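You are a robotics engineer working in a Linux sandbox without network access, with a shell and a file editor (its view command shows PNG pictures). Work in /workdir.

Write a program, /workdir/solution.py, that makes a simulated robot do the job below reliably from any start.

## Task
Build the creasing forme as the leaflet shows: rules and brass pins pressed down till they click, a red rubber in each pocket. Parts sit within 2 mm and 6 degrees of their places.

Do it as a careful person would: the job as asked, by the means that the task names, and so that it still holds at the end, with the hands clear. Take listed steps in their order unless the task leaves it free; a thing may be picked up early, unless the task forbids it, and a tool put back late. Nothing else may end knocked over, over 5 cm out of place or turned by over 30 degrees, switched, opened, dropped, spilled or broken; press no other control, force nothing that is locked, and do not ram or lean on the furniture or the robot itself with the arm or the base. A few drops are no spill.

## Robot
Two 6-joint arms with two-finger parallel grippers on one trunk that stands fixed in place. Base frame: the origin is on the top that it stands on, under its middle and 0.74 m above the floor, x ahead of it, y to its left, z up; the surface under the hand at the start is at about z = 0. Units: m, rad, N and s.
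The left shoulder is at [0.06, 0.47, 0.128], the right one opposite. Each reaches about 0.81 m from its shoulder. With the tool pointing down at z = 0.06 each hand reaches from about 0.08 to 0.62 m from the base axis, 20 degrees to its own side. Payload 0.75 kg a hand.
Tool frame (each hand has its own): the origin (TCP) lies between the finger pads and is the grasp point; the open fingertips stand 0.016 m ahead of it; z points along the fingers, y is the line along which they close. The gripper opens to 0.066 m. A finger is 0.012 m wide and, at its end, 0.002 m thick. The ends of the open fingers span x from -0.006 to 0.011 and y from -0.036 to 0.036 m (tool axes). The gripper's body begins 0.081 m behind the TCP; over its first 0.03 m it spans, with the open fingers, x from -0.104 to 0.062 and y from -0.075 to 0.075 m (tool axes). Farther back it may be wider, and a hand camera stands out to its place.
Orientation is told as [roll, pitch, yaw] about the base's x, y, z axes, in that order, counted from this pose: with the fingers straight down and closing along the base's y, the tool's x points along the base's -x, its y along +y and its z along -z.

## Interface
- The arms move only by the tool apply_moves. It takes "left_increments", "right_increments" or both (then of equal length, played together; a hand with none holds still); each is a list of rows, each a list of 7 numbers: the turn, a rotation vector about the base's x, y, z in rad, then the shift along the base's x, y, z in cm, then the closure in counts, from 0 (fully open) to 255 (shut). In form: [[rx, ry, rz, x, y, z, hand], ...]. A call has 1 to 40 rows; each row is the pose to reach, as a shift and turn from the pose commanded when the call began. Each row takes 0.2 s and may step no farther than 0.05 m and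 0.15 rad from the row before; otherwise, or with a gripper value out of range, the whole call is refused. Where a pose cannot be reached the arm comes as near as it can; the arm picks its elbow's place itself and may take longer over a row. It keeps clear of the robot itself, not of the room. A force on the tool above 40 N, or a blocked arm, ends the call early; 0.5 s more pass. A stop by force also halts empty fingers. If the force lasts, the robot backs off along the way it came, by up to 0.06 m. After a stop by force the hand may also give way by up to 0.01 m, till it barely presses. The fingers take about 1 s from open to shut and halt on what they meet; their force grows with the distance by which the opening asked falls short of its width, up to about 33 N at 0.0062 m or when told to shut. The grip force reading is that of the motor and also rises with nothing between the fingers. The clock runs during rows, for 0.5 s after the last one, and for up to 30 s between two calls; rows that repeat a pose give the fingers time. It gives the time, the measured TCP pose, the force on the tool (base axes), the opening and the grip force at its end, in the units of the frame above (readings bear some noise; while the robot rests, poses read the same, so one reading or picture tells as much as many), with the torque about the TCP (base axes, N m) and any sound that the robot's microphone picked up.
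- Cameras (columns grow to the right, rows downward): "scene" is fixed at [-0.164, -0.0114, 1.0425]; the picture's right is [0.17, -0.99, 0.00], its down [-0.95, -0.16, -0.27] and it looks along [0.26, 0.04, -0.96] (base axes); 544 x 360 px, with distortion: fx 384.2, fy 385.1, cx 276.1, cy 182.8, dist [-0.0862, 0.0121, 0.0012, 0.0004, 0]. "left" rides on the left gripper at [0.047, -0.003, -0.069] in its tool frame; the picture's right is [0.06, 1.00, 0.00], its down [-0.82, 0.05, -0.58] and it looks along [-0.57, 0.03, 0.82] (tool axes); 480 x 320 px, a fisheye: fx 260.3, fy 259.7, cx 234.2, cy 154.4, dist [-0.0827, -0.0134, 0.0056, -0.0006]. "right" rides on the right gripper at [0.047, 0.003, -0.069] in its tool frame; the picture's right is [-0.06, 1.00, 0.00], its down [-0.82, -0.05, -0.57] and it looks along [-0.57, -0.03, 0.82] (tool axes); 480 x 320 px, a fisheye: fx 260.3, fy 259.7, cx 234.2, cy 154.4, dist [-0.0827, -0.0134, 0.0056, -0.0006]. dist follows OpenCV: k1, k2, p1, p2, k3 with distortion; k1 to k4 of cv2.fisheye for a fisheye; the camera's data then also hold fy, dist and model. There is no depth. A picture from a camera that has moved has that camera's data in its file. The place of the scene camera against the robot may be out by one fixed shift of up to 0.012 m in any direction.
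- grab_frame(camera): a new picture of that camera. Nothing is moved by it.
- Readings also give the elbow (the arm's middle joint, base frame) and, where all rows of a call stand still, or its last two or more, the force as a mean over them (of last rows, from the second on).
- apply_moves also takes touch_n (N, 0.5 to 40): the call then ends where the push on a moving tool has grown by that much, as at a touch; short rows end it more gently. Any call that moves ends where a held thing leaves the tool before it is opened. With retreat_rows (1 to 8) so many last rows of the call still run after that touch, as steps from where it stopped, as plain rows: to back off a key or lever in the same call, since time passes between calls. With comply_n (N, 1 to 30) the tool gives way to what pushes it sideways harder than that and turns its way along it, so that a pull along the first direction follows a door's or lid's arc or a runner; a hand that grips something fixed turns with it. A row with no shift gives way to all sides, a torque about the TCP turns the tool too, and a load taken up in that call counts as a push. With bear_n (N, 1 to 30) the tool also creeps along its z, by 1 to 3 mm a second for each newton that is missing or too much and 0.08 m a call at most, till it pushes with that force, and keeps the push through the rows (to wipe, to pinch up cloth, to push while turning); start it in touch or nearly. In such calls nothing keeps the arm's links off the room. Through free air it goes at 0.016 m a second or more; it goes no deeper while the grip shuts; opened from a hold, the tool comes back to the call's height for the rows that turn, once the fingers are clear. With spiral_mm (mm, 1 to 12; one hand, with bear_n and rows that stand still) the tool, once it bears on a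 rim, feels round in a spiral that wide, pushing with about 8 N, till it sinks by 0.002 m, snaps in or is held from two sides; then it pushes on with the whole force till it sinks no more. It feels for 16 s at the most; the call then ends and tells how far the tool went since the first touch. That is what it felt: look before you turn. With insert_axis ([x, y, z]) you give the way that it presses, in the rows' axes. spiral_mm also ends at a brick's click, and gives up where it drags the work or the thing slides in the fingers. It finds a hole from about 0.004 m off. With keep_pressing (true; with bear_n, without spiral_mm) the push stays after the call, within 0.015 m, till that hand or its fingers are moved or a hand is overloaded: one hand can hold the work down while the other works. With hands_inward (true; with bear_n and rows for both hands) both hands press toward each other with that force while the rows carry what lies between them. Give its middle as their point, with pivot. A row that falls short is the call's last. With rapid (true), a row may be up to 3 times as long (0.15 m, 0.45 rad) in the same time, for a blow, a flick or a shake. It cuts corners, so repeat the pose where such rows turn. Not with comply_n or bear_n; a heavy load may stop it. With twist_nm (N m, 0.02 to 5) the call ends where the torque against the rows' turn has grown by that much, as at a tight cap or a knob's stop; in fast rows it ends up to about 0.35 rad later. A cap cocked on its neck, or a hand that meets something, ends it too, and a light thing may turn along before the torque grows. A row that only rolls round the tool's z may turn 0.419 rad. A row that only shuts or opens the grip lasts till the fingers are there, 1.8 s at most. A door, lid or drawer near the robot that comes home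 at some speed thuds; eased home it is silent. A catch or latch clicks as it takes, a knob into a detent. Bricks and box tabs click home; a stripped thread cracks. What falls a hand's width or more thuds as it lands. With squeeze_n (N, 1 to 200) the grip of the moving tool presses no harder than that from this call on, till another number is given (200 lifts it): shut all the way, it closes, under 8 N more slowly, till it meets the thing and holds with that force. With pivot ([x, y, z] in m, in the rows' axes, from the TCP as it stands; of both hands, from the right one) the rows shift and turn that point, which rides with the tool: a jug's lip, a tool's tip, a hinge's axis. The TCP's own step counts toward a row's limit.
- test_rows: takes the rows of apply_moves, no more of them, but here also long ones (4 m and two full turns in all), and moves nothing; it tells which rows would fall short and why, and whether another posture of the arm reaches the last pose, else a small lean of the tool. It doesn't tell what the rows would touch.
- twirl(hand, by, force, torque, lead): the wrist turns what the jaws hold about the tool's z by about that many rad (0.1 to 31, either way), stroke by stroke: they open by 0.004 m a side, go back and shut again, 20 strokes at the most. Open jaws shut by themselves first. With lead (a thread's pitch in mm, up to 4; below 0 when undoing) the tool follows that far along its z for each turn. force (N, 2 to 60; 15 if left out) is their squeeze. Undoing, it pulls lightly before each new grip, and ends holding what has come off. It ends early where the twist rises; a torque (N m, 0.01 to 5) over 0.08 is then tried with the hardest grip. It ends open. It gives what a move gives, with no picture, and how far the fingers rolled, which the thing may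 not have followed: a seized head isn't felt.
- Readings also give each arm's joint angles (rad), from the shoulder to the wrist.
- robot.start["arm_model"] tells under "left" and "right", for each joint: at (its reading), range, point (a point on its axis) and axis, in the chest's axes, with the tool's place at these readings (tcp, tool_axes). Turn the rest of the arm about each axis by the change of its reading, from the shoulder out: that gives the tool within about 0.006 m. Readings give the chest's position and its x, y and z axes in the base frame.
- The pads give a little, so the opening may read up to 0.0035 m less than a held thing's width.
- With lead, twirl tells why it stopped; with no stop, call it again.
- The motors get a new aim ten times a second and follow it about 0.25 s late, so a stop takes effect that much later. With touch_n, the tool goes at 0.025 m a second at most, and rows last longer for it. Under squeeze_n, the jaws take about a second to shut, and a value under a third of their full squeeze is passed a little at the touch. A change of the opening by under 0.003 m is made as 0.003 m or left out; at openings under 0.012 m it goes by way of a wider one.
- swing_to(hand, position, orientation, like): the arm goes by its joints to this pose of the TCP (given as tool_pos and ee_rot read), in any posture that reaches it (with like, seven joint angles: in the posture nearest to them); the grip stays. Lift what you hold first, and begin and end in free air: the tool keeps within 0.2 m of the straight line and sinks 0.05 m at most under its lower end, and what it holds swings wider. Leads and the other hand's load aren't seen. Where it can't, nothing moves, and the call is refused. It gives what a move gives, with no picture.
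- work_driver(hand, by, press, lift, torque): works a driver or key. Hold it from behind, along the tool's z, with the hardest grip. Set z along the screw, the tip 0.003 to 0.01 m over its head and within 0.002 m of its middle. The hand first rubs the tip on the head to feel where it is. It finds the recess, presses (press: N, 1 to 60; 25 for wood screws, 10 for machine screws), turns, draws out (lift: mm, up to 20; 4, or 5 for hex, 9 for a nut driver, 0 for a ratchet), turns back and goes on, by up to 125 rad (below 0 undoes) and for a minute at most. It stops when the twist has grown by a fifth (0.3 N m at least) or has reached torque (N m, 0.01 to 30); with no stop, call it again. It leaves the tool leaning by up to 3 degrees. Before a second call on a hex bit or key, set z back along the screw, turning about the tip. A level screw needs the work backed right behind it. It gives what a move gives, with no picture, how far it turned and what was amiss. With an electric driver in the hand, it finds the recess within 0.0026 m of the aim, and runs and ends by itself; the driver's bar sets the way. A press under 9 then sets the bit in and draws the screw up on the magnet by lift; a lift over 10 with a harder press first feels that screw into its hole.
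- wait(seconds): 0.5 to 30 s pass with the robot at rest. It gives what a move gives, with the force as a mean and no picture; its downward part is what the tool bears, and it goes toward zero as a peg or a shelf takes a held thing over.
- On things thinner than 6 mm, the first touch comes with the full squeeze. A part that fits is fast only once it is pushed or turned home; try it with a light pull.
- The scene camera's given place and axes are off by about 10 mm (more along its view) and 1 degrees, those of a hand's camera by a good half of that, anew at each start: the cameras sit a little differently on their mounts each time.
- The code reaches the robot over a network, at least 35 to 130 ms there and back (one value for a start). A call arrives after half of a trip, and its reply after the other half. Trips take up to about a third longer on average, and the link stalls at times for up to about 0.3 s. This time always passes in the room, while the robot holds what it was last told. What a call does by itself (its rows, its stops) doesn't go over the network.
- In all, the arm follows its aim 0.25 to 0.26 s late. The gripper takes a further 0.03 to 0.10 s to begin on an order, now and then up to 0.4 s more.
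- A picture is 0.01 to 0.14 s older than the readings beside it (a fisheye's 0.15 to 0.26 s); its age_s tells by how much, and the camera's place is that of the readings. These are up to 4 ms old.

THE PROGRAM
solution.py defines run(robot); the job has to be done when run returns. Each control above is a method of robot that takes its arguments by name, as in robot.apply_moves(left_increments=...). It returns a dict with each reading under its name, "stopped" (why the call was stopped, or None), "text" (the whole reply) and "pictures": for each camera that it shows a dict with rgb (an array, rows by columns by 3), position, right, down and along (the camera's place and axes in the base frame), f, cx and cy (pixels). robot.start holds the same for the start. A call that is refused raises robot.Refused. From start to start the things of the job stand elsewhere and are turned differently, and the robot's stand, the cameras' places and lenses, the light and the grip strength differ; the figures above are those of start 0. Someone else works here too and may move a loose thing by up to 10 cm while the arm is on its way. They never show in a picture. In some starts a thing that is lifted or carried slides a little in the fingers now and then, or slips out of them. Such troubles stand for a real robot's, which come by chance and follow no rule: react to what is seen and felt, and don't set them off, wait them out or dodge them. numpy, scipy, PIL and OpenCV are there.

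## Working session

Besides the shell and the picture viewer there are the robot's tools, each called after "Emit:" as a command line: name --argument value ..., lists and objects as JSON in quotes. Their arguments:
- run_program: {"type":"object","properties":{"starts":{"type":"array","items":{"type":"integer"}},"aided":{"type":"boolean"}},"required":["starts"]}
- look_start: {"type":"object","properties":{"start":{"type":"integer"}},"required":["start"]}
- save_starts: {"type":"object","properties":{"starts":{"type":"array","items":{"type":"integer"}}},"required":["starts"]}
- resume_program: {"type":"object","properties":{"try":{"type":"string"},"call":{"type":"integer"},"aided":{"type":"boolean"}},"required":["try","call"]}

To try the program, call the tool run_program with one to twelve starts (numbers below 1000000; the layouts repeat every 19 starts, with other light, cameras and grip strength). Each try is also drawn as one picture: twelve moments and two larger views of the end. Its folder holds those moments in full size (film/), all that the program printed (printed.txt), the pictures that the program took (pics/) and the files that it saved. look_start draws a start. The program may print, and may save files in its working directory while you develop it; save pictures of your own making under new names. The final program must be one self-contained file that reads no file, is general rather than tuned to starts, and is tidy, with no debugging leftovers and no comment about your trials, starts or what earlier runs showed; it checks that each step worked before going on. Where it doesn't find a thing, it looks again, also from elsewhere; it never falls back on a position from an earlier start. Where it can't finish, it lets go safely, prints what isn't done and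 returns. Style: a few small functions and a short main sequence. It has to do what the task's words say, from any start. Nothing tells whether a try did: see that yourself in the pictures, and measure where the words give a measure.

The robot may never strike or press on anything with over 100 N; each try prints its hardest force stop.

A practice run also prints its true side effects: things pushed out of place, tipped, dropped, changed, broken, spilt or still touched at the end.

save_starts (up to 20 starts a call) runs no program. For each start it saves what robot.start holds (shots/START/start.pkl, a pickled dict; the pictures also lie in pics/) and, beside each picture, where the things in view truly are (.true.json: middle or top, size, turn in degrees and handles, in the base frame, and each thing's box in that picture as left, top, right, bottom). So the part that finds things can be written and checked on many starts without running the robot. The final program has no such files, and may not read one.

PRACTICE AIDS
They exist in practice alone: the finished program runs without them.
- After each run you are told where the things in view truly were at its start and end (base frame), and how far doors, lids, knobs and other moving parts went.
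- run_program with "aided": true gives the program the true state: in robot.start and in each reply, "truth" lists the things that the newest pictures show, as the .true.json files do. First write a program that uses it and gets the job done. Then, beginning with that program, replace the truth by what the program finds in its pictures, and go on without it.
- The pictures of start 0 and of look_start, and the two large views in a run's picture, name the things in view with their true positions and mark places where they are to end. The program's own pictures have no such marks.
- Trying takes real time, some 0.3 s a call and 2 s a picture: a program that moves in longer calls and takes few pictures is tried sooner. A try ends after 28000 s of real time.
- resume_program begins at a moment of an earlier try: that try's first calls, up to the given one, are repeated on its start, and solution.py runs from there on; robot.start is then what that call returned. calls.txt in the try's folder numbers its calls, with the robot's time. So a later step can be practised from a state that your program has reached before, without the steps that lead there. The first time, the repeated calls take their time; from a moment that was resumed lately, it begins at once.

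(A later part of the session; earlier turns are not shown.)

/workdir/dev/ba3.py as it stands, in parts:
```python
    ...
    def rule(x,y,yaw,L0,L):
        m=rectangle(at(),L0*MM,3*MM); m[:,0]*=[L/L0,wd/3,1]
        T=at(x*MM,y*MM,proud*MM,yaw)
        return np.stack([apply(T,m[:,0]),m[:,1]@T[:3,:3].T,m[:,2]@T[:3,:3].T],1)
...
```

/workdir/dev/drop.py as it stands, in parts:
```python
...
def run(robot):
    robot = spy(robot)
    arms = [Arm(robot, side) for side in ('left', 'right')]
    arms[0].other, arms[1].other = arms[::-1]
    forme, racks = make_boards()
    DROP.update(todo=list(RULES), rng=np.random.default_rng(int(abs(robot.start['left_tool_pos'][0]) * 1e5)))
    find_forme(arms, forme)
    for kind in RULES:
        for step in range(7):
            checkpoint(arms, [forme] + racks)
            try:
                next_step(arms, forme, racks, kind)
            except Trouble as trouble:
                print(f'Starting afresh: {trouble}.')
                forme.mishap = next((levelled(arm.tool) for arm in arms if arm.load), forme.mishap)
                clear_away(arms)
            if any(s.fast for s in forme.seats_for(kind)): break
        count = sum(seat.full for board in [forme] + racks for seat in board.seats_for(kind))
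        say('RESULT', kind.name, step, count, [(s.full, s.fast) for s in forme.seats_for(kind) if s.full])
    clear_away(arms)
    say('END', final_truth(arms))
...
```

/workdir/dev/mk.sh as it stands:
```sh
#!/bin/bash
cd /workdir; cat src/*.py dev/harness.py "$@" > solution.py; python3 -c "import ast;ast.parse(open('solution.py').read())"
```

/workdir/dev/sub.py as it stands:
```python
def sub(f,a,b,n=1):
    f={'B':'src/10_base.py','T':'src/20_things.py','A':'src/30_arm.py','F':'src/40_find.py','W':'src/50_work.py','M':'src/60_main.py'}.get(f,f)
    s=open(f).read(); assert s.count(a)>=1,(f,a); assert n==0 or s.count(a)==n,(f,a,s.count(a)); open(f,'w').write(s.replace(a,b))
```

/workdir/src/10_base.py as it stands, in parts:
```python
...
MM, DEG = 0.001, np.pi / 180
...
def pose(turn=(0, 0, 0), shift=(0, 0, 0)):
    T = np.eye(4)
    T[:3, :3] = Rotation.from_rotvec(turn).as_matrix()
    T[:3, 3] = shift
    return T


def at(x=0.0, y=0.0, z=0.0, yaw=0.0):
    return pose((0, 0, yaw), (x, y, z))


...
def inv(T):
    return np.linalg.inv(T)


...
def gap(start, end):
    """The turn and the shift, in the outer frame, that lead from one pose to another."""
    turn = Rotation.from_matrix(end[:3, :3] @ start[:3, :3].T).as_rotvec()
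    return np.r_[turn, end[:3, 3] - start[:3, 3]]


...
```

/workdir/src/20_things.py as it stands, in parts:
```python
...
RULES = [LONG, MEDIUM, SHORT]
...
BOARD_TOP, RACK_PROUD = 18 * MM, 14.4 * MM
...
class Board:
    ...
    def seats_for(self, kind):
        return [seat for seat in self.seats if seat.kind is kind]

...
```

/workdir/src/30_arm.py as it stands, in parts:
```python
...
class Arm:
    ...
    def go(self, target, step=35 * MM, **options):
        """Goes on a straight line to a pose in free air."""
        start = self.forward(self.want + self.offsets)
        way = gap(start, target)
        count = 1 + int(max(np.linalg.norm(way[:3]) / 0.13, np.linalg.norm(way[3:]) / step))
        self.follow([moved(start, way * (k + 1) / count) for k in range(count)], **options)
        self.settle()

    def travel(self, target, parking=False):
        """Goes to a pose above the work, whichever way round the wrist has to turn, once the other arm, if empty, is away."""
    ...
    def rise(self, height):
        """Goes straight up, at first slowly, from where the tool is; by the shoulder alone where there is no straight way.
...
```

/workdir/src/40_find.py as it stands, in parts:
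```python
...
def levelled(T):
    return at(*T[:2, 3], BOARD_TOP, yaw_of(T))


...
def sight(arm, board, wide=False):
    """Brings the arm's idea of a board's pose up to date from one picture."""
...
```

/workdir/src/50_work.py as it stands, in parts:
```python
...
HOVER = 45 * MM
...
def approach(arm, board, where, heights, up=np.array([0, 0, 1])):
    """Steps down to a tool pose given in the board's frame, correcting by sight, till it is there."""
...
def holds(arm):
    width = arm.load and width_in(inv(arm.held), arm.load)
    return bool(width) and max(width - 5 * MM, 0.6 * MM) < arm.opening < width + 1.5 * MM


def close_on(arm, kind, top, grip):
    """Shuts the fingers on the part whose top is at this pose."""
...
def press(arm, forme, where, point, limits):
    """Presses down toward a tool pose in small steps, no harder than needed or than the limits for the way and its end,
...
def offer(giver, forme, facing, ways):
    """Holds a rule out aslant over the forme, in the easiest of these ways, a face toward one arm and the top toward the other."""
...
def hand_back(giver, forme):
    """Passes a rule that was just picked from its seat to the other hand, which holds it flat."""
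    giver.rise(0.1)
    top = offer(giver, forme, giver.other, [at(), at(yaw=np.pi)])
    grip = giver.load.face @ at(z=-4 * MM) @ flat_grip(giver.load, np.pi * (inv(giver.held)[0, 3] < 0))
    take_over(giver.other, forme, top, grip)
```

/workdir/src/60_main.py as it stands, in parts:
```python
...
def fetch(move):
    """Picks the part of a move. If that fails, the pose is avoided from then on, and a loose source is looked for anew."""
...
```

```bash
cd /workdir && for s in 760 761 762 764 765 772; do echo "== $s"; grep -E '^(DROPPED|RESULT|fallen|TROUBLE)|  up |handed' runs/042_start$s/out.txt | cut -c1-200 | awk '!(/^fallen/ && $5<0.65)' | head -34; done
```

```text
== 760
DROPPED long rule [0.22 0.06 0.09] []
TROUBLE Starting afresh: dropped on purpose.
RESULT long rule 1 3 [(True, True)]
DROPPED medium rule [0.28 0.01 0.09] []
TROUBLE Starting afresh: dropped on purpose.
RESULT medium rule 1 3 [(True, True)]
DROPPED short rule [ 0.24 -0.01  0.09] []
TROUBLE Starting afresh: dropped on purpose.
RESULT short rule 2 3 [(True, True)]
== 761
DROPPED long rule [0.2  0.13 0.09] [([0.2, 0.385, 0.022], -54.0, 4, [0.01, 0.033]), ([0.201, 0.12, 0.018], -85.0, 90, [0.017, 0.02]), ([0.243, 0.327, 0.022], -54.0, 4, [0.01, 0.033]), ([0.264, 0.298, 
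TROUBLE Starting afresh: dropped on purpose.
fallen long rule 139 0.95 [  0.83  -0.21  23.45 203.56 113.39   5.71]
  up 0.0221 long c [0.199, 0.122, 0.12] y-77 t89 [0.119, 0.122] dz15.6
  handed 0.0017 long c [0.172, 0.014, 0.12] y-90 t135 [0.111, 0.13] dz16.0
TROUBLE Starting afresh: the long rule is no longer held.
RESULT long rule 6 3 [(True, False)]
DROPPED medium rule [ 0.13 -0.17  0.09] []
TROUBLE Starting afresh: dropped on purpose.
RESULT medium rule 1 3 [(True, True)]
DROPPED short rule [ 0.23 -0.09  0.09] [([0.244, -0.11, 0.018], -89.0, 90, [0.017, 0.02])]
TROUBLE Starting afresh: dropped on purpose.
fallen short rule 94 1.0 [  1.56  -0.83  92.25 242.82 -99.52  17.61]
  up 0.0329 short  [0.245, -0.112, 0.118] y-90 t90 [0.116, 0.119] dz15.9
  handed 0.0017 short  [0.175, 0.008, 0.12] y178 t138 [0.11, 0.13] dz15.5
  handed 0.0329 short  [0.176, 0.002, 0.126] y-179 t135 [0.117, 0.136] dz9.7
  handed 0.0019 short  [0.176, 0.003, 0.12] y-2 t46 [0.11, 0.129] dz14.9
RESULT short rule 2 4 [(True, True)]
== 762
DROPPED long rule [0.18 0.11 0.09] []
TROUBLE Starting afresh: dropped on purpose.
TROUBLE Starting afresh: the long rule was not gripped.
fallen long rule 140 0.88 [  0.12   0.13  31.69 175.14 114.51   4.79]
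  up 0.0222 long c [0.168, 0.118, 0.117] y101 t91 [0.115, 0.119] dz15.2
  handed 0.0019 long c [0.172, 0.019, 0.122] y93 t44 [0.112, 0.132] dz14.7
RESULT long rule 2 4 [(True, True)]
DROPPED medium rule [ 0.12 -0.14  0.09] [([0.137, -0.151, 0.01], -102.0, 90, [0.0, 0.02])]
TROUBLE Starting afresh: dropped on purpose.
fallen medium rule 114 0.9 [   0.93   -1.96   76.66  133.74 -145.03   12.16]
TROUBLE Starting afresh: the medium rule was not gripped.
fallen medium rule 100 0.79 [  -0.56    0.05   78.64  133.72 -146.85   19.54]
TROUBLE Starting afresh: the medium rule was not gripped.
fallen medium rule 113 0.9 [   2.08   -2.97   78.61  133.87 -146.01   15.59]
TROUBLE Starting afresh: the medium rule was not gripped.
fallen medium rule 99 0.79 [   0.45   -1.44   75.85  136.62 -146.92   19.37]
TROUBLE Starting afresh: the medium rule was not gripped.
fallen medium rule 108 0.86 [   2.05   -3.01   76.27  136.66 -147.68   16.47]
TROUBLE Starting afresh: the medium rule was not gripped.
fallen medium rule 115 0.91 [   2.32   -3.04   78.95  133.36 -145.84   15.5 ]
TROUBLE Starting afresh: the medium rule was not gripped.
RESULT medium rule 6 3 []
DROPPED short rule [ 0.19 -0.21  0.09] []
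TROUBLE Starting afresh: dropped on purpose.
fallen short rule 60 0.8 [   0.06   -0.     82.58  130.88 -152.44   -0.11]
TROUBLE Starting afresh: the short rule was not gripped.
fallen short rule 76 0.81 [   0.4    -0.02   78.41  136.46 -143.74   40.73]
TROUBLE Starting afresh: the short rule was not gripped.
fallen short rule 62 0.66 [   0.37   -0.27   78.46  140.23 -141.56   42.89]
TROUBLE Starting afresh: the short rule was not gripped.
fallen short rule 72 0.77 [   0.31   -0.31   78.4   139.75 -140.73   40.6 ]
TROUBLE Starting afresh: the fallen short rule was not seen.
fallen short rule 72 0.77 [  -0.12    0.01   78.57  139.04 -139.89   41.27]
TROUBLE Starting afresh: the short rule was not gripped.
== 764
DROPPED long rule [ 0.19 -0.    0.09] []
TROUBLE Starting afresh: dropped on purpose.
TROUBLE Starting afresh: the long rule was not gripped.
fallen long rule 163 0.94 [  1.55  -1.87  10.11 192.11   8.86  17.7 ]
TROUBLE Starting afresh: the long rule was not gripped.
fallen long rule 139 0.8 [  0.01  -0.63  10.24 191.94   9.16  18.03]
  up 0.0221 long c [0.192, 0.019, 0.118] y-60 t90 [0.117, 0.12] dz16.1
  handed 0.0017 long c [0.173, 0.019, 0.124] y92 t44 [0.114, 0.133] dz14.1
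RESULT long rule 3 4 [(True, True)]
DROPPED medium rule [ 0.16 -0.15  0.1 ] [([0.158, -0.149, 0.011], -111.0, 84, [0.0, 0.021])]
TROUBLE Starting afresh: dropped on purpose.
fallen medium rule 101 0.8 [  -2.32    2.06   69.29  151.74 -145.62   20.41]
TROUBLE Starting afresh: the medium rule was not gripped.
fallen medium rule 90 0.71 [  -0.99    2.05   70.71  149.03 -148.1    26.51]
TROUBLE Starting afresh: the medium rule was not gripped.
fallen medium rule 114 0.9 [  -3.1     4.49   70.32  149.55 -149.04   30.7 ]
TROUBLE Starting afresh: the medium rule was not gripped.
fallen medium rule 98 0.78 [  -1.62    2.67   70.97  149.43 -147.44   26.52]
TROUBLE Starting afresh: the medium rule was not gripped.
fallen medium rule 104 0.83 [  -3.48    4.28   69.06  149.63 -149.11   28.98]
TROUBLE Starting afresh: the medium rule was not gripped.
fallen medium rule 106 0.84 [  -3.21    4.36   70.52  149.34 -148.81   29.  ]
TROUBLE Starting afresh: the medium rule was not gripped.
RESULT medium rule 6 3 []
DROPPED short rule [ 0.13 -0.14  0.09] [([0.152, -0.177, 0.004], 168.0, 106, [0.0, 0.009])]
TROUBLE Starting afresh: dropped on purpose.
fallen short rule 69 0.73 [  -0.17   -0.41  167.91  143.72 -171.5    14.72]
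TROUBLE Starting afresh: the short rule was not gripped.
fallen short rule 75 0.8 [  -0.08   -0.35   69.17  153.52 -142.26   31.29]
TROUBLE Starting afresh: the short rule was not gripped.
fallen short rule 66 0.7 [   0.72   -0.62   75.89  152.45 -140.13   17.74]
TROUBLE Starting afresh: the short rule was not gripped.
fallen short rule 70 0.74 [   0.06   -0.34   73.19  151.84 -144.45   28.55]
TROUBLE Starting afresh: the short rule was not gripped.
== 765
DROPPED long rule [ 0.38 -0.18  0.09] []
TROUBLE Starting afresh: dropped on purpose.
RESULT long rule 2 3 [(True, True)]
RESULT medium rule 1 4 [(True, True)]
DROPPED short rule [0.35 0.22 0.09] [([0.378, 0.206, 0.001], 43.0, 90, [0.0, 0.003])]
TROUBLE Starting afresh: dropped on purpose.
fallen short rule 92 0.98 [ -0.11   0.41  42.29 371.79 203.82  10.85]
TROUBLE Starting afresh: the short rule was not gripped.
fallen short rule 92 0.98 [ -0.22  -0.16  43.22 372.05 201.82  13.1 ]
TROUBLE Starting afresh: the short rule was not gripped.
fallen short rule 92 0.98 [ -0.23  -0.05  42.84 372.19 201.44  12.  ]
TROUBLE Starting afresh: the short rule was not gripped.
fallen short rule 85 0.92 [ -0.12  -0.44  52.21 367.75 189.04  12.33]
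TROUBLE Starting afresh: the short rule was not gripped.
fallen short rule 72 0.9 [  0.11  -0.16  66.32 364.22 171.05  19.14]
TROUBLE Starting afresh: the short rule was not gripped.
fallen short rule 92 0.98 [  0.56  -1.53  65.65 364.86 169.85  15.57]
TROUBLE Starting afresh: the short rule was not gripped.
RESULT short rule 6 3 []
== 772
DROPPED long rule [ 0.2  -0.22  0.09] [([0.205, -0.23, 0.005], 98.0, 72, [0.0, 0.01])]
TROUBLE Starting afresh: dropped on purpose.
fallen long rule 153 0.88 [   0.06   -1.42    6.89  205.94 -224.8    -9.53]
TROUBLE Starting afresh: stopped in row 2 (right hand): the force on the tool passed its limit at 57 N (the readings are from after the stop); the commanded pose is now the measured one.
fallen long rule 146 0.87 [   0.07   -0.71    6.8   206.53 -222.01  -11.7 ]
TROUBLE Starting afresh: stopped in row 3 (right hand): the force on the tool passed its limit at 49 N (the readings are from after the stop); the commanded pose is now the measured one.
fallen long rule 145 0.83 [  -0.15   -0.78    6.76  205.83 -221.21  -15.11]
TROUBLE Starting afresh: stopped in row 3 (right hand): the force on the tool passed its limit at 42 N (the readings are from after the stop); the commanded pose is now the measured one.
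fallen long rule 151 0.87 [  -0.23    0.32    6.28  206.71 -215.6   -18.23]
TROUBLE Starting afresh: stopped in row 3 (right hand): the force on the tool passed its limit at 49 N (the readings are from after the stop); the commanded pose is now the measured one.
fallen long rule 149 0.86 [  -0.19    0.12    6.3   207.17 -216.11  -19.45]
TROUBLE Starting afresh: stopped in row 2 (right hand): the force on the tool passed its limit at 50 N (the readings are from after the stop); the commanded pose is now the measured one.
fallen long rule 154 0.89 [  -0.19    0.41    6.14  207.92 -217.18  -10.59]
TROUBLE Starting afresh: stopped in row 3 (right hand): the force on the tool passed its limit at 49 N (the readings are from after the stop); the commanded pose is now the measured one.
RESULT long rule 6 3 []
DROPPED medium rule [0.2  0.03 0.09] [([0.192, 0.254, 0.022], 107.0, 5, [0.01, 0.033]), ([0.158, 0.243, 0.022], 108.0, 5, [0.01, 0.033]), ([0.124, 0.232, 0.022], 107.0, 5, [0.01, 0.033])]
TROUBLE Starting afresh: dropped on purpose.
RESULT medium rule 2 3 [(True, True)]
DROPPED short rule [0.19 0.09 0.09] [([0.189, 0.109, 0.006], -179.0, 75, [0.0, 0.012])]
TROUBLE Starting afresh: dropped on purpose.
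fallen short rule 85 0.9 [ -0.19   0.61   3.81 186.5  106.54  19.19]
TROUBLE Starting afresh: the short rule was not gripped.
fallen short rule 81 0.86 [ -0.53   1.33   1.86 187.39 106.91  20.5 ]
  up 0.0328 short  [0.192, 0.108, 0.104] y177 t76 [0.098, 0.11] dz15.9
  handed 0.0016 short  [0.175, -0.052, 0.122] y0 t136 [0.112, 0.131] dz12.9
  handed 0.0328 short  [0.173, -0.05, 0.126] y0 t134 [0.117, 0.135] dz7.2
  handed 0.0016 short  [0.175, -0.05, 0.118] y180 t44 [0.108, 0.127] dz15.8
RESULT short rule 3 4 [(True, True)]
```

```bash
cd /workdir && cp -r src src_v8 && PYTHONPATH=dev python3 - <<'EOF'
from sub import sub
sub('W', '''    arm.travel(at(z=HOVER) @ rule.pose[arm] @ grip)
    arm.heard = ''
    sight(arm, rule, wide=True)
    approach(arm, rule, grip, (24, 14))
    press(arm, rule, at(z=-5 * MM) @ grip, grip[:3, 3], (3, 3))
    face = at(z=gap(rule.pose[arm] @ grip, arm.tool)[5]) @ rule.pose[arm]
    close_on(arm, rule.kind, face @ inv(rule.kind.face), rule.kind.face @ grip)
''', '''    arm.travel(at(z=HOVER) @ levelled(rule.pose[arm]) @ grip)
    arm.heard = ''
    for wide in (True, False):
        sight(arm, rule, wide)
        arm.go(at(z=22 * MM) @ levelled(rule.pose[arm]) @ grip)
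    sight(arm, forme, wide=True)
    floor = inv(forme.pose[arm]) @ at(z=-BOARD_TOP - 5 * MM) @ levelled(rule.pose[arm]) @ grip
    press(arm, forme, floor, floor[:3, 3], (6, 6))
    close_on(arm, rule.kind, arm.tool @ inv(rule.kind.face @ grip), rule.kind.face @ grip)
''')
sub('T', "self.pose, self.anchor, self.mishap, self.retrieved = {}, {}, None, None", "self.pose, self.anchor, self.mishap, self.retrieved = {}, {}, None, []")
sub('M', '''    """If a rule of this kind is missing, looks for it where the last mishap was."""
    count = sum(seat.full for board in [forme] + racks for seat in board.seats_for(kind))
    if kind in RULES and count < len(forme.seats_for(kind)) and forme.mishap is not None:
''', '''    """If a rule of this kind is missing, looks for it where the last mishap was, unless it has been tried for too often."""
    missing = sum(seat.full for board in [forme] + racks for seat in board.seats_for(kind)) < len(forme.seats_for(kind))
    if kind in RULES and missing and forme.mishap is not None and forme.retrieved.count(kind) < 4:
''')
sub('M', '''        arm, forme.retrieved = next(iter(fallen.pose)), kind
''', '''        arm = next(iter(fallen.pose))
        forme.retrieved.append(kind)
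''')
sub('M', "seat.kind is forme.retrieved and", "seat.kind in forme.retrieved and")
sub('M', '''        fetch(move)
        hand_back(move.arm, forme)
''', '''        fetch(move)
        move.arm.rise(0.1)
        seat.full = not holds(move.arm)
        hand_back(move.arm, forme)
''')
sub('W', '''    giver.rise(0.1)
    top = offer(giver, forme, giver.other''', '''    top = offer(giver, forme, giver.other''')
EOF
sed -i 's/for step in range(7):/for step in range(6):/' dev/drop.py
dev/mk.sh dev/drop.py; rm -f runs/0[0-3]*/calls.pkl; df -h /workdir | tail -1
```

```text
/dev/vda        252G   16G   67G  19% /
```

Emit:
run_program --starts '[761,762,764,765,772,775]' --aided true

```text
start 761: the program ran to its end; ended at 872 s after 723 calls; force stops 2, the hardest at 40 N; side effects: none; picture: runs/043_start761/film.png
truly, at the start (base frame, m): ejection rubber middle [0.032, -0.115, 0.009], turned -63.0 degrees; ejection rubber middle [0.002, -0.272, 0.009], turned -66.0 degrees; ejection rubber middle [0.073, -0.222, 0.009], turned -53.0 degrees; ejection rubber middle [0.061, -0.329, 0.009], turned -67.0 degrees; long creasing rule middle [0.202, 0.383, 0.022], turned -54.0 degrees; long creasing rule middle [0.223, 0.354, 0.022], turned -54.0 degrees; long creasing rule middle [0.244, 0.325, 0.022], turned -54.0 degrees; long creasing rule middle [0.266, 0.296, 0.022], turned -54.0 degrees; medium creasing rule middle [0.176, -0.31, 0.022], turned -68.0 degrees; medium creasing rule middle [0.209, -0.297, 0.022], turned -68.0 degrees; medium creasing rule middle [0.242, -0.283, 0.022], turned -68.0 degrees; medium creasing rule middle [0.276, -0.27, 0.022], turned -68.0 degrees; short creasing rule middle [0.204, -0.379, 0.022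], turned -68.0 degrees; short creasing rule middle [0.237, -0.365, 0.022], turned -68.0 degrees; short creasing rule middle [0.27, -0.352, 0.022], turned -68.0 degrees; short creasing rule middle [0.304, -0.338, 0.022], turned -68.0 degrees
truly, at the end (base frame, m): ejection rubber middle [0.032, -0.115, 0.009], turned -63.0 degrees; ejection rubber middle [0.002, -0.272, 0.009], turned -66.0 degrees; ejection rubber middle [0.073, -0.222, 0.009], turned -53.0 degrees; ejection rubber middle [0.061, -0.329, 0.009], turned -67.0 degrees; long creasing rule middle [0.202, 0.383, 0.022], turned -54.0 degrees; long creasing rule middle [0.175, -0.05, 0.017], turned 90.0 degrees; medium creasing rule middle [0.128, -0.02, 0.017], turned -90.0 degrees; medium creasing rule middle [0.209, -0.297, 0.022], turned -68.0 degrees; medium creasing rule middle [0.242, -0.283, 0.022], turned -68.0 degrees; medium creasing rule middle [0.276, -0.27, 0.022], turned -68.0 degrees; short creasing rule middle [0.204, -0.379, 0.022], turned -68.0 degrees; short creasing rule middle [0.128, 0.03, 0.017], turned -90.0 degrees; short creasing rule middle [0.27, -0.352, 0.022], turned -68.0 degrees; short creasing rule middle [0.304, -0.338, 0.022], turned -68.0 degrees; short rule holder middle [0.238, -0.32, 0.009], turned -68.0 degrees; long rule holder middle [0.216, 0.326, 0.009], turned -54.0 degrees

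start 762: the program ran to its end; ended at 1028 s after 911 calls; force stops 2, the hardest at 40 N; side effects: none; picture: runs/043_start762/film.png
truly, at the start (base frame, m): ejection rubber middle [0.091, -0.15, 0.009], turned -55.0 degrees; ejection rubber middle [0.017, -0.121, 0.009], turned -69.0 degrees; ejection rubber middle [0.017, -0.198, 0.009], turned -85.0 degrees; ejection rubber middle [0.09, -0.276, 0.009], turned -62.0 degrees; long creasing rule middle [0.169, 0.337, 0.022], turned -65.0 degrees; long creasing rule middle [0.184, 0.305, 0.022], turned -65.0 degrees; long creasing rule middle [0.199, 0.272, 0.022], turned -65.0 degrees; long creasing rule middle [0.214, 0.239, 0.022], turned -65.0 degrees; medium creasing rule middle [0.15, -0.26, 0.022], turned -79.0 degrees; medium creasing rule middle [0.186, -0.253, 0.022], turned -79.0 degrees; medium creasing rule middle [0.221, -0.246, 0.022], turned -79.0 degrees; medium creasing rule middle [0.256, -0.239, 0.022], turned -79.0 degrees; short creasing rule middle [0.165, -0.332, 0.022], turned -79.0 degrees; short creasing rule middle [0.2, -0.325, 0.022], turned -79.0 degrees; short creasing rule middle [0.236, -0.318, 0.022], turned -79.0 degrees; short creasing rule middle [0.271, -0.311, 0.022], turned -79.0 degrees
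truly, at the end (base frame, m): ejection rubber middle [0.091, -0.15, 0.009], turned -55.0 degrees; ejection rubber middle [0.017, -0.121, 0.009], turned -69.0 degrees; ejection rubber middle [0.017, -0.198, 0.009], turned -85.0 degrees; ejection rubber middle [0.09, -0.276, 0.009], turned -62.0 degrees; long creasing rule middle [0.175, -0.05, 0.017], turned -90.0 degrees; long creasing rule middle [0.184, 0.305, 0.022], turned -65.0 degrees; long creasing rule middle [0.199, 0.272, 0.022], turned -65.0 degrees; long creasing rule middle [0.214, 0.239, 0.022], turned -65.0 degrees; medium creasing rule middle [0.128, -0.02, 0.017], turned -90.0 degrees; medium creasing rule middle [0.183, -0.253, 0.022], turned -79.0 degrees; medium creasing rule middle [0.219, -0.246, 0.022], turned -79.0 degrees; medium creasing rule middle [0.254, -0.239, 0.022], turned -79.0 degrees; short creasing rule middle [0.222, 0.03, 0.017], turned 90.0 degrees; short creasing rule middle [0.198, -0.326, 0.022], turned -79.0 degrees; short creasing rule middle [0.233, -0.319, 0.022], turned -79.0 degrees; short creasing rule middle [0.269, -0.312, 0.022], turned -79.0 degrees

start 764: the program ran to its end; ended at 742 s after 580 calls; force stops 0; side effects: none; picture: runs/043_start764/film.png
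truly, at the start (base frame, m): ejection rubber middle [0.033, -0.192, 0.009], turned -88.0 degrees; ejection rubber middle [0.018, -0.126, 0.009], turned -62.0 degrees; ejection rubber middle [-0.014, -0.268, 0.009], turned -74.0 degrees; ejection rubber middle [0.039, -0.286, 0.009], turned -104.0 degrees; long creasing rule middle [0.291, 0.296, 0.022], turned -87.0 degrees; long creasing rule middle [0.293, 0.26, 0.022], turned -87.0 degrees; long creasing rule middle [0.295, 0.224, 0.022], turned -87.0 degrees; long creasing rule middle [0.297, 0.188, 0.022], turned -87.0 degrees; medium creasing rule middle [0.176, -0.223, 0.022], turned -119.0 degrees; medium creasing rule middle [0.207, -0.24, 0.022], turned -119.0 degrees; medium creasing rule middle [0.239, -0.258, 0.022], turned -119.0 degrees; medium creasing rule middle [0.27, -0.275, 0.022], turned -119.0 degrees; short creasing rule middle [0.14, -0.288, 0.022], turned -119.0 degrees; short creasing rule middle [0.171, -0.305, 0.022], turned -119.0 degrees; short creasing rule middle [0.203, -0.322, 0.022], turned -119.0 degrees; short creasing rule middle [0.234, -0.34, 0.022], turned -119.0 degrees
truly, at the end (base frame, m): ejection rubber middle [0.033, -0.192, 0.009], turned -88.0 degrees; ejection rubber middle [0.018, -0.126, 0.009], turned -62.0 degrees; ejection rubber middle [-0.014, -0.268, 0.009], turned -74.0 degrees; ejection rubber middle [0.039, -0.286, 0.009], turned -104.0 degrees; long creasing rule middle [0.175, -0.05, 0.017], turned -90.0 degrees; long creasing rule middle [0.293, 0.26, 0.022], turned -87.0 degrees; long creasing rule middle [0.295, 0.224, 0.022], turned -87.0 degrees; long creasing rule middle [0.297, 0.189, 0.022], turned -87.0 degrees; medium creasing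 rule middle [0.177, -0.224, 0.022], turned -120.0 degrees; medium creasing rule middle [0.209, -0.242, 0.022], turned -120.0 degrees; medium creasing rule middle [0.24, -0.26, 0.022], turned -120.0 degrees; medium creasing rule middle [0.222, 0.08, 0.017], turned 90.0 degrees; short creasing rule middle [0.13, -0.189, 0.012], turned -125.0 degrees; short creasing rule middle [0.171, -0.306, 0.022], turned -120.0 degrees; short creasing rule middle [0.128, -0.07, 0.017], turned -90.0 degrees; short creasing rule middle [0.234, -0.342, 0.022], turned -120.0 degrees

start 765: the program ran to its end; ended at 491 s after 405 calls; force stops 0; side effects: none; picture: runs/043_start765/film.png
truly, at the start (base frame, m): ejection rubber middle [0.562, 0.158, 0.009], turned 129.0 degrees; ejection rubber middle [0.562, 0.217, 0.009], turned 102.0 degrees; ejection rubber middle [0.598, 0.274, 0.009], turned 126.0 degrees; ejection rubber middle [0.541, 0.373, 0.009], turned 103.0 degrees; long creasing rule middle [0.36, -0.373, 0.022], turned 72.0 degrees; long creasing rule middle [0.371, -0.338, 0.022], turned 72.0 degrees; long creasing rule middle [0.382, -0.304, 0.022], turned 72.0 degrees; long creasing rule middle [0.393, -0.27, 0.022], turned 72.0 degrees; medium creasing rule middle [0.455, 0.27, 0.022], turned 89.0 degrees; medium creasing rule middle [0.419, 0.27, 0.022], turned 89.0 degrees; medium creasing rule middle [0.383, 0.271, 0.022], turned 89.0 degrees; medium creasing rule middle [0.347, 0.272, 0.022], turned 89.0 degrees; short creasing rule middle [0.457, 0.344, 0.022], turned 89.0 degrees; short creasing rule middle [0.421, 0.344, 0.022], turned 89.0 degrees; short creasing rule middle [0.385, 0.345, 0.022], turned 89.0 degrees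; short creasing rule middle [0.349, 0.346, 0.022], turned 89.0 degrees
truly, at the end (base frame, m): ejection rubber middle [0.562, 0.158, 0.009], turned 129.0 degrees; ejection rubber middle [0.562, 0.217, 0.009], turned 102.0 degrees; ejection rubber middle [0.598, 0.274, 0.009], turned 126.0 degrees; ejection rubber middle [0.541, 0.373, 0.009], turned 103.0 degrees; long creasing rule middle [0.381, -0.21, 0.012], turned 77.0 degrees; long creasing rule middle [0.425, 0.05, 0.017], turned -90.0 degrees; long creasing rule middle [0.382, -0.304, 0.022], turned 73.0 degrees; long creasing rule middle [0.393, -0.27, 0.022], turned 73.0 degrees; medium creasing rule middle [0.453, 0.27, 0.022], turned 89.0 degrees; medium creasing rule middle [0.417, 0.271, 0.022], turned 89.0 degrees; medium creasing rule middle [0.51, 0.02, 0.017], turned -90.0 degrees; medium creasing rule middle [0.345, 0.272, 0.022], turned 89.0 degrees; short creasing rule middle [0.455, 0.344, 0.022], turned 89.0 degrees; short creasing rule middle [0.419, 0.345, 0.022], turned 89.0 degrees; short creasing rule middle [0.472, -0.03, 0.017], turned 90.0 degrees; short creasing rule middle [0.354, 0.212, 0.019], turned 76.0 degrees

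start 772: the program ran to its end; ended at 703 s after 588 calls; force stops 0; side effects: none; picture: runs/043_start772/film.png
truly, at the start (base frame, m): ejection rubber middle [0.163, 0.119, 0.009], turned 95.0 degrees; ejection rubber middle [0.346, 0.098, 0.009], turned 52.0 degrees; ejection rubber middle [0.252, 0.139, 0.009], turned 140.0 degrees; ejection rubber middle [0.318, 0.321, 0.009], turned 100.0 degrees; long creasing rule middle [0.206, -0.371, 0.022], turned 98.0 degrees; long creasing rule middle [0.201, -0.335, 0.022], turned 98.0 degrees; long creasing rule middle [0.196, -0.3, 0.022], turned 98.0 degrees; long creasing rule middle [0.191, -0.264, 0.022], turned 98.0 degrees; medium creasing rule middle [0.194, 0.255, 0.022], turned 108.0 degrees; medium creasing rule middle [0.16, 0.244, 0.022], turned 108.0 degrees; medium creasing rule middle [0.126, 0.233, 0.022], turned 108.0 degrees; medium creasing rule middle [0.091, 0.222, 0.022], turned 108.0 degrees; short creasing rule middle [0.172, 0.326, 0.022], turned 108.0 degrees; short creasing rule middle [0.138, 0.315, 0.022], turned 108.0 degrees; short creasing rule middle [0.103, 0.304, 0.022], turned 108.0 degrees; short creasing rule middle [0.069, 0.293, 0.022], turned 108.0 degrees
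truly, at the end (base frame, m): ejection rubber middle [0.161, 0.125, 0.009], turned 104.0 degrees; ejection rubber middle [0.346, 0.098, 0.009], turned 52.0 degrees; ejection rubber middle [0.252, 0.139, 0.009], turned 140.0 degrees; ejection rubber middle [0.318, 0.321, 0.009], turned 100.0 degrees; long creasing rule middle [0.192, -0.226, 0.007], turned 96.0 degrees; long creasing rule middle [0.175, 0.0, 0.017], turned 90.0 degrees; long creasing rule middle [0.192, -0.295, 0.022], turned 94.0 degrees; long creasing rule middle [0.19, -0.26, 0.022], turned 94.0 degrees; medium creasing rule middle [0.09, -0.13, 0.017], turned 90.0 degrees; medium creasing rule middle [0.16, 0.244, 0.022], turned 108.0 degrees; medium creasing rule middle [0.126, 0.233, 0.022], turned 108.0 degrees; medium creasing rule middle [0.199, 0.03, 0.029], turned 104.0 degrees; short creasing rule middle [0.222, 0.02, 0.018], turned 90.0 degrees; short creasing rule middle [0.138, 0.315, 0.022], turned 108.0 degrees; short creasing rule middle [0.103, 0.304, 0.022], turned 108.0 degrees; short creasing rule middle [0.173, 0.092, 0.009], turned 90.0 degrees

start 775: the program ran to its end; ended at 633 s after 522 calls; force stops 0; side effects: none; picture: runs/043_start775/film.png
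truly, at the start (base frame, m): ejection rubber middle [0.082, -0.154, 0.009], turned -43.0 degrees; ejection rubber middle [0.044, -0.208, 0.009], turned -118.0 degrees; ejection rubber middle [0.042, -0.247, 0.009], turned -93.0 degrees; ejection rubber middle [0.126, -0.305, 0.009], turned -96.0 degrees; long creasing rule middle [0.307, 0.283, 0.022], turned -94.0 degrees; long creasing rule middle [0.305, 0.247, 0.022], turned -94.0 degrees; long creasing rule middle [0.302, 0.211, 0.022], turned -94.0 degrees; long creasing rule middle [0.299, 0.175, 0.022], turned -94.0 degrees; medium creasing rule middle [0.206, -0.204, 0.022], turned -78.0 degrees; medium creasing rule middle [0.241, -0.196, 0.022], turned -78.0 degrees; medium creasing rule middle [0.276, -0.189, 0.022], turned -78.0 degrees; medium creasing rule middle [0.311, -0.182, 0.022], turned -78.0 degrees; short creasing rule middle [0.221, -0.276, 0.022], turned -78.0 degrees; short creasing rule middle [0.256, -0.269, 0.022], turned -78.0 degrees; short creasing rule middle [0.291, -0.262, 0.022], turned -78.0 degrees; short creasing rule middle [0.326, -0.254, 0.022], turned -78.0 degrees
truly, at the end (base frame, m): ejection rubber middle [0.082, -0.154, 0.009], turned -43.0 degrees; ejection rubber middle [0.044, -0.208, 0.009], turned -118.0 degrees; ejection rubber middle [0.042, -0.247, 0.009], turned -93.0 degrees; ejection rubber middle [0.126, -0.305, 0.009], turned -96.0 degrees; long creasing rule middle [0.307, 0.283, 0.022], turned -94.0 degrees; long creasing rule middle [0.304, 0.247, 0.022], turned -94.0 degrees; long creasing rule middle [0.302, 0.211, 0.022], turned -94.0 degrees; long creasing rule middle [0.175, 0.11, 0.017], turned -90.0 degrees; medium creasing rule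 middle [0.175, -0.232, 0.001], turned 101.0 degrees; medium creasing rule middle [0.09, -0.02, 0.017], turned -90.0 degrees; medium creasing rule middle [0.273, -0.189, 0.022], turned -79.0 degrees; medium creasing rule middle [0.309, -0.182, 0.022], turned -79.0 degrees; short creasing rule middle [0.128, 0.03, 0.017], turned 90.0 degrees; short creasing rule middle [0.252, -0.269, 0.022], turned -79.0 degrees; short creasing rule middle [0.288, -0.262, 0.022], turned -79.0 degrees; short creasing rule middle [0.323, -0.255, 0.022], turned -79.0 degrees
```

```bash
cd /workdir; for s in 761 762 764 765 772 775; do echo "== $s"; grep -E '^(DROPPED|RESULT|fallen|TROUBLE)|  up |stopped in' runs/043_start$s/out.txt | grep -v 'on purpose' | cut -c1-170 | awk '!(/^fallen/ && $5<0.65)' | head -22; done
```

```text
== 761
DROPPED long rule [0.2  0.13 0.09] [([0.174, 0.167, 0.012], 90.0, 98, [0.0, 0.025])]
fallen long rule 162 0.95 [  0.39  -0.46  54.7  173.09 160.27  15.62]
  up 0.0218 -
RESULT long rule 1 4 [(True, True)]
DROPPED medium rule [ 0.13 -0.17  0.09] [([0.149, -0.167, 0.001], -58.0, 90, [0.0, 0.003])]
fallen medium rule 124 0.98 [  -0.91   -0.9   124.12  145.42 -158.39   10.5 ]
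  up 0.0221 medium [0.15, -0.166, 0.099] y-56 t90 [0.097, 0.101] dz16.2
    * 500.2 stopped in row 3 (right hand): the force on the tool passed its limit at 40 N (the readings are from after the stop); the commanded pose is now the measured o
  failed stopped in row 3 (right hand): the force on the tool passed its limit at 40 N (the readings are from after the stop); the commanded pose is now the measured one
RESULT medium rule 2 4 [(True, True)]
DROPPED short rule [ 0.23 -0.1   0.09] [([0.247, -0.109, 0.018], -90.0, 90, [0.017, 0.02])]
fallen short rule 94 1.0 [  1.6   -1.16  91.92 244.36 -97.38  16.59]
  up 0.0329 short  [0.247, -0.11, 0.122] y-91 t90 [0.12, 0.123] dz15.9
    * 736.5 stopped in row 3 (left hand): the force on the tool passed its limit at 40 N (the readings are from after the stop); the commanded pose is now the measured on
  failed stopped in row 3 (left hand): the force on the tool passed its limit at 40 N (the readings are from after the stop); the commanded pose is now the measured one
RESULT short rule 2 4 [(True, True)]
== 762
DROPPED long rule [0.18 0.11 0.09] [([0.178, 0.096, 0.018], 12.0, 90, [0.017, 0.02])]
TROUBLE Starting afresh: the long rule was not gripped.
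fallen long rule 127 0.76 [ -0.59   1.61  41.58 188.22  88.55   2.72]
  up 0.0222 long c [0.178, 0.094, 0.119] y-29 t90 [0.117, 0.12] dz15.9
    * 280.1 stopped in row 3 (right hand): the force on the tool passed its limit at 40 N (the readings are from after the stop); the commanded pose is now the measured o
  failed stopped in row 3 (right hand): the force on the tool passed its limit at 40 N (the readings are from after the stop); the commanded pose is now the measured one
RESULT long rule 4 4 [(True, True)]
DROPPED medium rule [ 0.11 -0.14  0.09] [([0.139, -0.148, 0.011], -123.0, 100, [0.0, 0.021]), ([0.183, -0.253, 0.022], -78.0, 4, [0.01, 0.033]), ([0.219, -0.246, 0.022], 
fallen medium rule 93 0.74 [  -0.48    0.89   56.14  136.   -144.25   28.32]
TROUBLE Starting afresh: the medium rule was not gripped.
fallen medium rule 92 0.73 [  -2.75    3.64   70.39  141.79 -145.23   27.46]
TROUBLE Starting afresh: the medium rule was not gripped.
fallen medium rule 99 0.79 [   1.19   -2.18   67.48  144.79 -144.48   17.56]
  up 0.0215 medium [0.145, -0.148, 0.107] y-114 t98 [0.096, 0.118] dz7.8
RESULT medium rule 4 4 [(True, True)]
DROPPED short rule [ 0.14 -0.21  0.09] [([0.113, -0.193, 0.001], 158.0, 90, [0.0, 0.003])]
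fallen short rule 69 0.96 [   1.13   -0.09  159.57  112.43 -190.57    9.26]
  up 0.0329 short  [0.115, -0.194, 0.099] y158 t90 [0.097, 0.1] dz16.9
    * 874.8 stopped in row 3 (left hand): the force on the tool passed its limit at 40 N (the readings are from after the stop); the commanded pose is now the measured on
  failed stopped in row 3 (left hand): the force on the tool passed its limit at 40 N (the readings are from after the stop); the commanded pose is now the measured one
RESULT short rule 2 4 [(True, True)]
== 764
DROPPED long rule [ 0.19 -0.    0.09] [([0.186, -0.009, 0.018], -88.0, 90, [0.017, 0.02])]
TROUBLE Starting afresh: the long rule was not gripped.
fallen long rule 152 0.99 [  0.62   2.84   5.02 187.69 -22.31  11.53]
  up 0.0221 long c [0.185, -0.007, 0.12] y-36 t90 [0.118, 0.121] dz15.4
RESULT long rule 3 4 [(True, True)]
DROPPED medium rule [ 0.18 -0.16  0.09] [([0.206, -0.167, 0.011], -117.0, 91, [0.0, 0.023])]
fallen medium rule 97 0.77 [  -0.36    1.37   65.33  193.57 -171.13   24.99]
  up 0.0221 medium [0.205, -0.167, 0.109] y-119 t90 [0.098, 0.12] dz23.8
    * 507.3 stopped in row 2 (right hand): the held thing left the tool; the commanded pose is now the measured one
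  failed stopped in row 2 (right hand): the held thing left the tool; the commanded pose is now the measured one
TROUBLE Starting afresh: stopped in row 2 (right hand): the held thing left the tool; the commanded pose is now the measured one.
fallen medium rule 87 0.83 [ -0.06   0.73  30.86 181.02 -16.49  17.2 ]
TROUBLE Starting afresh: the medium rule was not gripped.
fallen medium rule 116 0.92 [ -0.65  -0.27  28.37 180.58 -17.01  18.24]
  up 0.0221 medium [0.191, -0.019, 0.117] y-151 t90 [0.115, 0.118] dz16.2
RESULT medium rule 3 4 [(True, True)]
DROPPED short rule [ 0.12 -0.19  0.09] []
RESULT short rule 1 3 [(True, True)]
== 765
DROPPED long rule [ 0.38 -0.18  0.09] []
RESULT long rule 2 3 [(True, True)]
RESULT medium rule 1 4 [(True, True)]
DROPPED short rule [0.35 0.21 0.09] [([0.354, 0.212, 0.019], 76.0, 38, [0.0, 0.039])]
RESULT short rule 3 3 [(True, True)]
== 772
DROPPED long rule [ 0.2  -0.22  0.09] [([0.191, -0.232, 0.005], 97.0, 72, [0.0, 0.01]), ([0.192, -0.266, 0.022], 98.0, 5, [0.01, 0.033])]
fallen long rule 151 0.87 [   0.06    0.46    7.32  192.05 -226.8    -4.35]
TROUBLE Starting afresh: the long rule was not gripped.
fallen long rule 147 0.97 [  -0.31   -1.79    6.91  192.61 -222.69  -16.31]
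TROUBLE Starting afresh: the long rule was not gripped.
fallen long rule 161 0.93 [   0.12   -0.71    8.47  193.19 -226.48   10.76]
TROUBLE Starting afresh: the long rule was not gripped.
fallen long rule 159 0.91 [   0.4    -0.28    8.63  193.71 -227.14   11.42]
TROUBLE Starting afresh: the long rule was not gripped.
RESULT long rule 5 3 [(True, True)]
DROPPED medium rule [0.2  0.03 0.09] []
RESULT medium rule 2 3 [(True, True)]
DROPPED short rule [0.19 0.09 0.09] [([0.173, 0.092, 0.009], 90.0, 94, [0.005, 0.014])]
fallen short rule 67 0.71 [  0.85  -0.68  90.38 171.25  89.89   9.14]
TROUBLE Starting afresh: the short rule was not gripped.
fallen short rule 65 0.69 [  0.83  -0.66  89.85 172.29  90.01   7.84]
TROUBLE Starting afresh: the short rule was not gripped.
fallen short rule 70 0.74 [  0.37  -1.01  92.58 168.91  90.38   8.37]
TROUBLE Starting afresh: the short rule was not gripped.
fallen short rule 65 0.69 [  0.78  -0.64  90.18 171.86  90.67   9.56]
TROUBLE Starting afresh: the short rule was not gripped.
RESULT short rule 5 3 [(True, False)]
== 775
DROPPED long rule [ 0.18 -0.04  0.09] []
TROUBLE Starting afresh: the long rule was not gripped.
fallen long rule 152 0.97 [ -0.51   2.45  -2.31 185.8  -21.02   8.13]
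  up 0.0223 -
RESULT long rule 3 4 [(True, True)]
DROPPED medium rule [ 0.17 -0.15  0.09] [([0.176, -0.232, 0.001], 101.0, 90, [0.0, 0.003])]
fallen medium rule 112 0.97 [   2.02   -0.82  103.17  175.77 -224.81   12.07]
TROUBLE Starting afresh: the medium rule was not gripped.
fallen medium rule 102 0.98 [  -0.7     0.56  101.26  174.62 -228.53    9.04]
TROUBLE Starting afresh: the medium rule was not gripped.
fallen medium rule 121 0.96 [  -1.03    0.79  103.    175.   -227.04   11.05]
TROUBLE Starting afresh: the medium rule was not gripped.
fallen medium rule 112 0.95 [  -0.14    0.17  102.49  174.99 -228.26   11.27]
TROUBLE Starting afresh: the medium rule was not gripped.
RESULT medium rule 5 3 [(True, True)]
DROPPED short rule [ 0.22 -0.06  0.09] [([0.215, -0.067, 0.018], -66.0, 90, [0.017, 0.02])]
TROUBLE Starting afresh: the short rule was not gripped.
fallen short rule 84 0.89 [ -0.19   0.27 114.87 209.37 -59.23  18.11]
  up 0.0329 short  [0.214, -0.069, 0.119] y-66 t90 [0.117, 0.12] dz16.0
RESULT short rule 3 4 [(True, True)]
```

```bash
cd /workdir && for s in 761 762; do grep -n -B7 -A7 '^    \*.*passed its limit' runs/043_start$s/out.txt | grep -v sight | cut -c1-190 | head -26; echo; done
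```

```text
317-      push 1.5 high 4.8 [1.1, 1.8, 5.1]  medium [0.128, -0.02, 0.017] y90 t180 [0.005, 0.028] dz33.0
318-      push 5.5 high 0.5 [-0.4, 3.5, 5.2]  medium [0.128, -0.02, 0.017] y90 t180 [0.005, 0.028] dz28.7
319-      push 8.7 high 1.1 [0.3, 7.7, 17.5]  medium [0.128, -0.02, 0.017] y90 t179 [0.005, 0.028] dz29.3
320-      push 13.2 high 0.5 [-1.5, -2.1, 14.0]  medium [0.128, -0.02, 0.017] y90 t180 [0.005, 0.028] dz28.7
321-      push 19.5 high 0.5 [-3.2, -11.4, 15.9]  medium [0.128, -0.02, 0.017] y90 t180 [0.005, 0.028] dz28.7
322-      push 28.2 high 1.1 [-2.2, -11.3, 19.6]  medium [0.128, -0.02, 0.017] y90 t179 [0.005, 0.028] dz29.3
323:    * 500.2 stopped in row 3 (right hand): the force on the tool passed its limit at 40 N (the readings are from after the stop); the commanded pose is now the measured one
324-  failed stopped in row 3 (right hand): the force on the tool passed its limit at 40 N (the readings are from after the stop); the commanded pose is now the measured one
329-  closed medium rule [-0.08 -0.27  0.06 -0.88  0.12 -0.41] opening 0.0017
--
475-      push 5.5 high 2.6 [-0.5, -3.3, 6.1]  short  [0.128, 0.03, 0.017] y90 t180 [0.005, 0.028] dz31.1
476-      push 5.5 high 0.7 [2.2, -7.7, 18.7]  short  [0.128, 0.03, 0.017] y90 t178 [0.005, 0.028] dz29.2
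477-      push 8.7 high 0.4 [2.2, -9.7, 16.4]  short  [0.128, 0.03, 0.017] y90 t178 [0.005, 0.028] dz28.9
478-      push 13.2 high 0.9 [0.0, -5.2, 19.0]  short  [0.128, 0.03, 0.017] y90 t179 [0.005, 0.028] dz29.4
479-      push 19.5 high 0.4 [1.2, -7.3, 22.9]  short  [0.128, 0.03, 0.017] y90 t178 [0.005, 0.028] dz28.8
480-      push 28.2 high 0.4 [2.4, -13.3, 29.2]  short  [0.128, 0.03, 0.017] y90 t180 [0.005, 0.028] dz28.8
481:    * 736.5 stopped in row 3 (left hand): the force on the tool passed its limit at 40 N (the readings are from after the stop); the commanded pose is now the measured one
482-  failed stopped in row 3 (left hand): the force on the tool passed its limit at 40 N (the readings are from after the stop); the commanded pose is now the measured one
487-  home 0.35 left
488-      push 1.5 high 13.2 [-1.8, 16.4, -1.1]  short  [0.128, 0.03, 0.017] y90 t180 [0.005, 0.028] dz41.7

169-      push 1.5 high 5.2 [0.3, 3.8, 6.0]  -
170-      push 5.5 high 0.6 [0.8, 3.2, 5.8]  -
171-      push 8.7 high 0.6 [-1.3, -9.9, 12.0]  -
172-      push 13.2 high 0.6 [-2.0, -9.8, 12.4]  -
173-      push 19.5 high 0.6 [0.4, -2.9, 18.2]  -
174-      push 28.2 high 0.6 [1.8, 2.3, 27.2]  -
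175:    * 280.1 stopped in row 3 (right hand): the force on the tool passed its limit at 40 N (the readings are from after the stop); the commanded pose is now the measured one
176-  failed stopped in row 3 (right hand): the force on the tool passed its limit at 40 N (the readings are from after the stop); the commanded pose is now the measured one
181-  closed long rule [-0.18  0.26 -0.01  0.67  0.09  0.51] opening 0.0015
--
638-      push 1.5 high 4.0 [1.5, -3.3, 6.2]  short  [0.222, 0.03, 0.017] y-90 t180 [0.005, 0.028] dz32.6
639-      push 5.5 high 1.7 [2.7, -3.8, 9.9]  short  [0.222, 0.03, 0.017] y-90 t180 [0.005, 0.028] dz30.3
640-      push 8.7 high 1.2 [1.3, 0.5, 14.8]  short  [0.222, 0.03, 0.017] y-90 t179 [0.005, 0.028] dz29.8
641-      push 13.2 high 1.2 [3.2, -10.3, 18.7]  short  [0.222, 0.03, 0.017] y-90 t179 [0.005, 0.028] dz29.8
642-      push 19.5 high 0.7 [2.8, -7.9, 22.4]  short  [0.222, 0.03, 0.017] y-90 t180 [0.005, 0.028] dz29.3
643-      push 28.2 high 1.6 [5.2, -15.5, 28.4]  short  [0.222, 0.03, 0.017] y-90 t180 [0.005, 0.028] dz30.2
644:    * 874.8 stopped in row 3 (left hand): the force on the tool passed its limit at 40 N (the readings are from after the stop); the commanded pose is now the measured one
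645-  failed stopped in row 3 (left hand): the force on the tool passed its limit at 40 N (the readings are from after the stop); the commanded pose is now the measured one
648-  home 0.35 left
649-      push 1.5 high 14.2 [2.3, -4.1, 4.9]  short  [0.222, 0.03, 0.017] y-90 t180 [0.005, 0.028] dz42.7
651-      push 1.5 high 8.9 [-6.6, 16.6, -0.5]  short  [0.222, 0.03, 0.017] y-90 t180 [0.005, 0.028] dz37.6
```

```bash
cd /workdir && dev/mk.sh && cp -r src src_v9 && tail -3 solution.py
```

```text
        if not all(s.fast for s in forme.seats_for(kind)) and not fit_all(arms, forme, racks, kind): break
    clear_away(arms)
    say('END', [s.kind.name for s in forme.seats if not s.fast], final_truth(arms))
```

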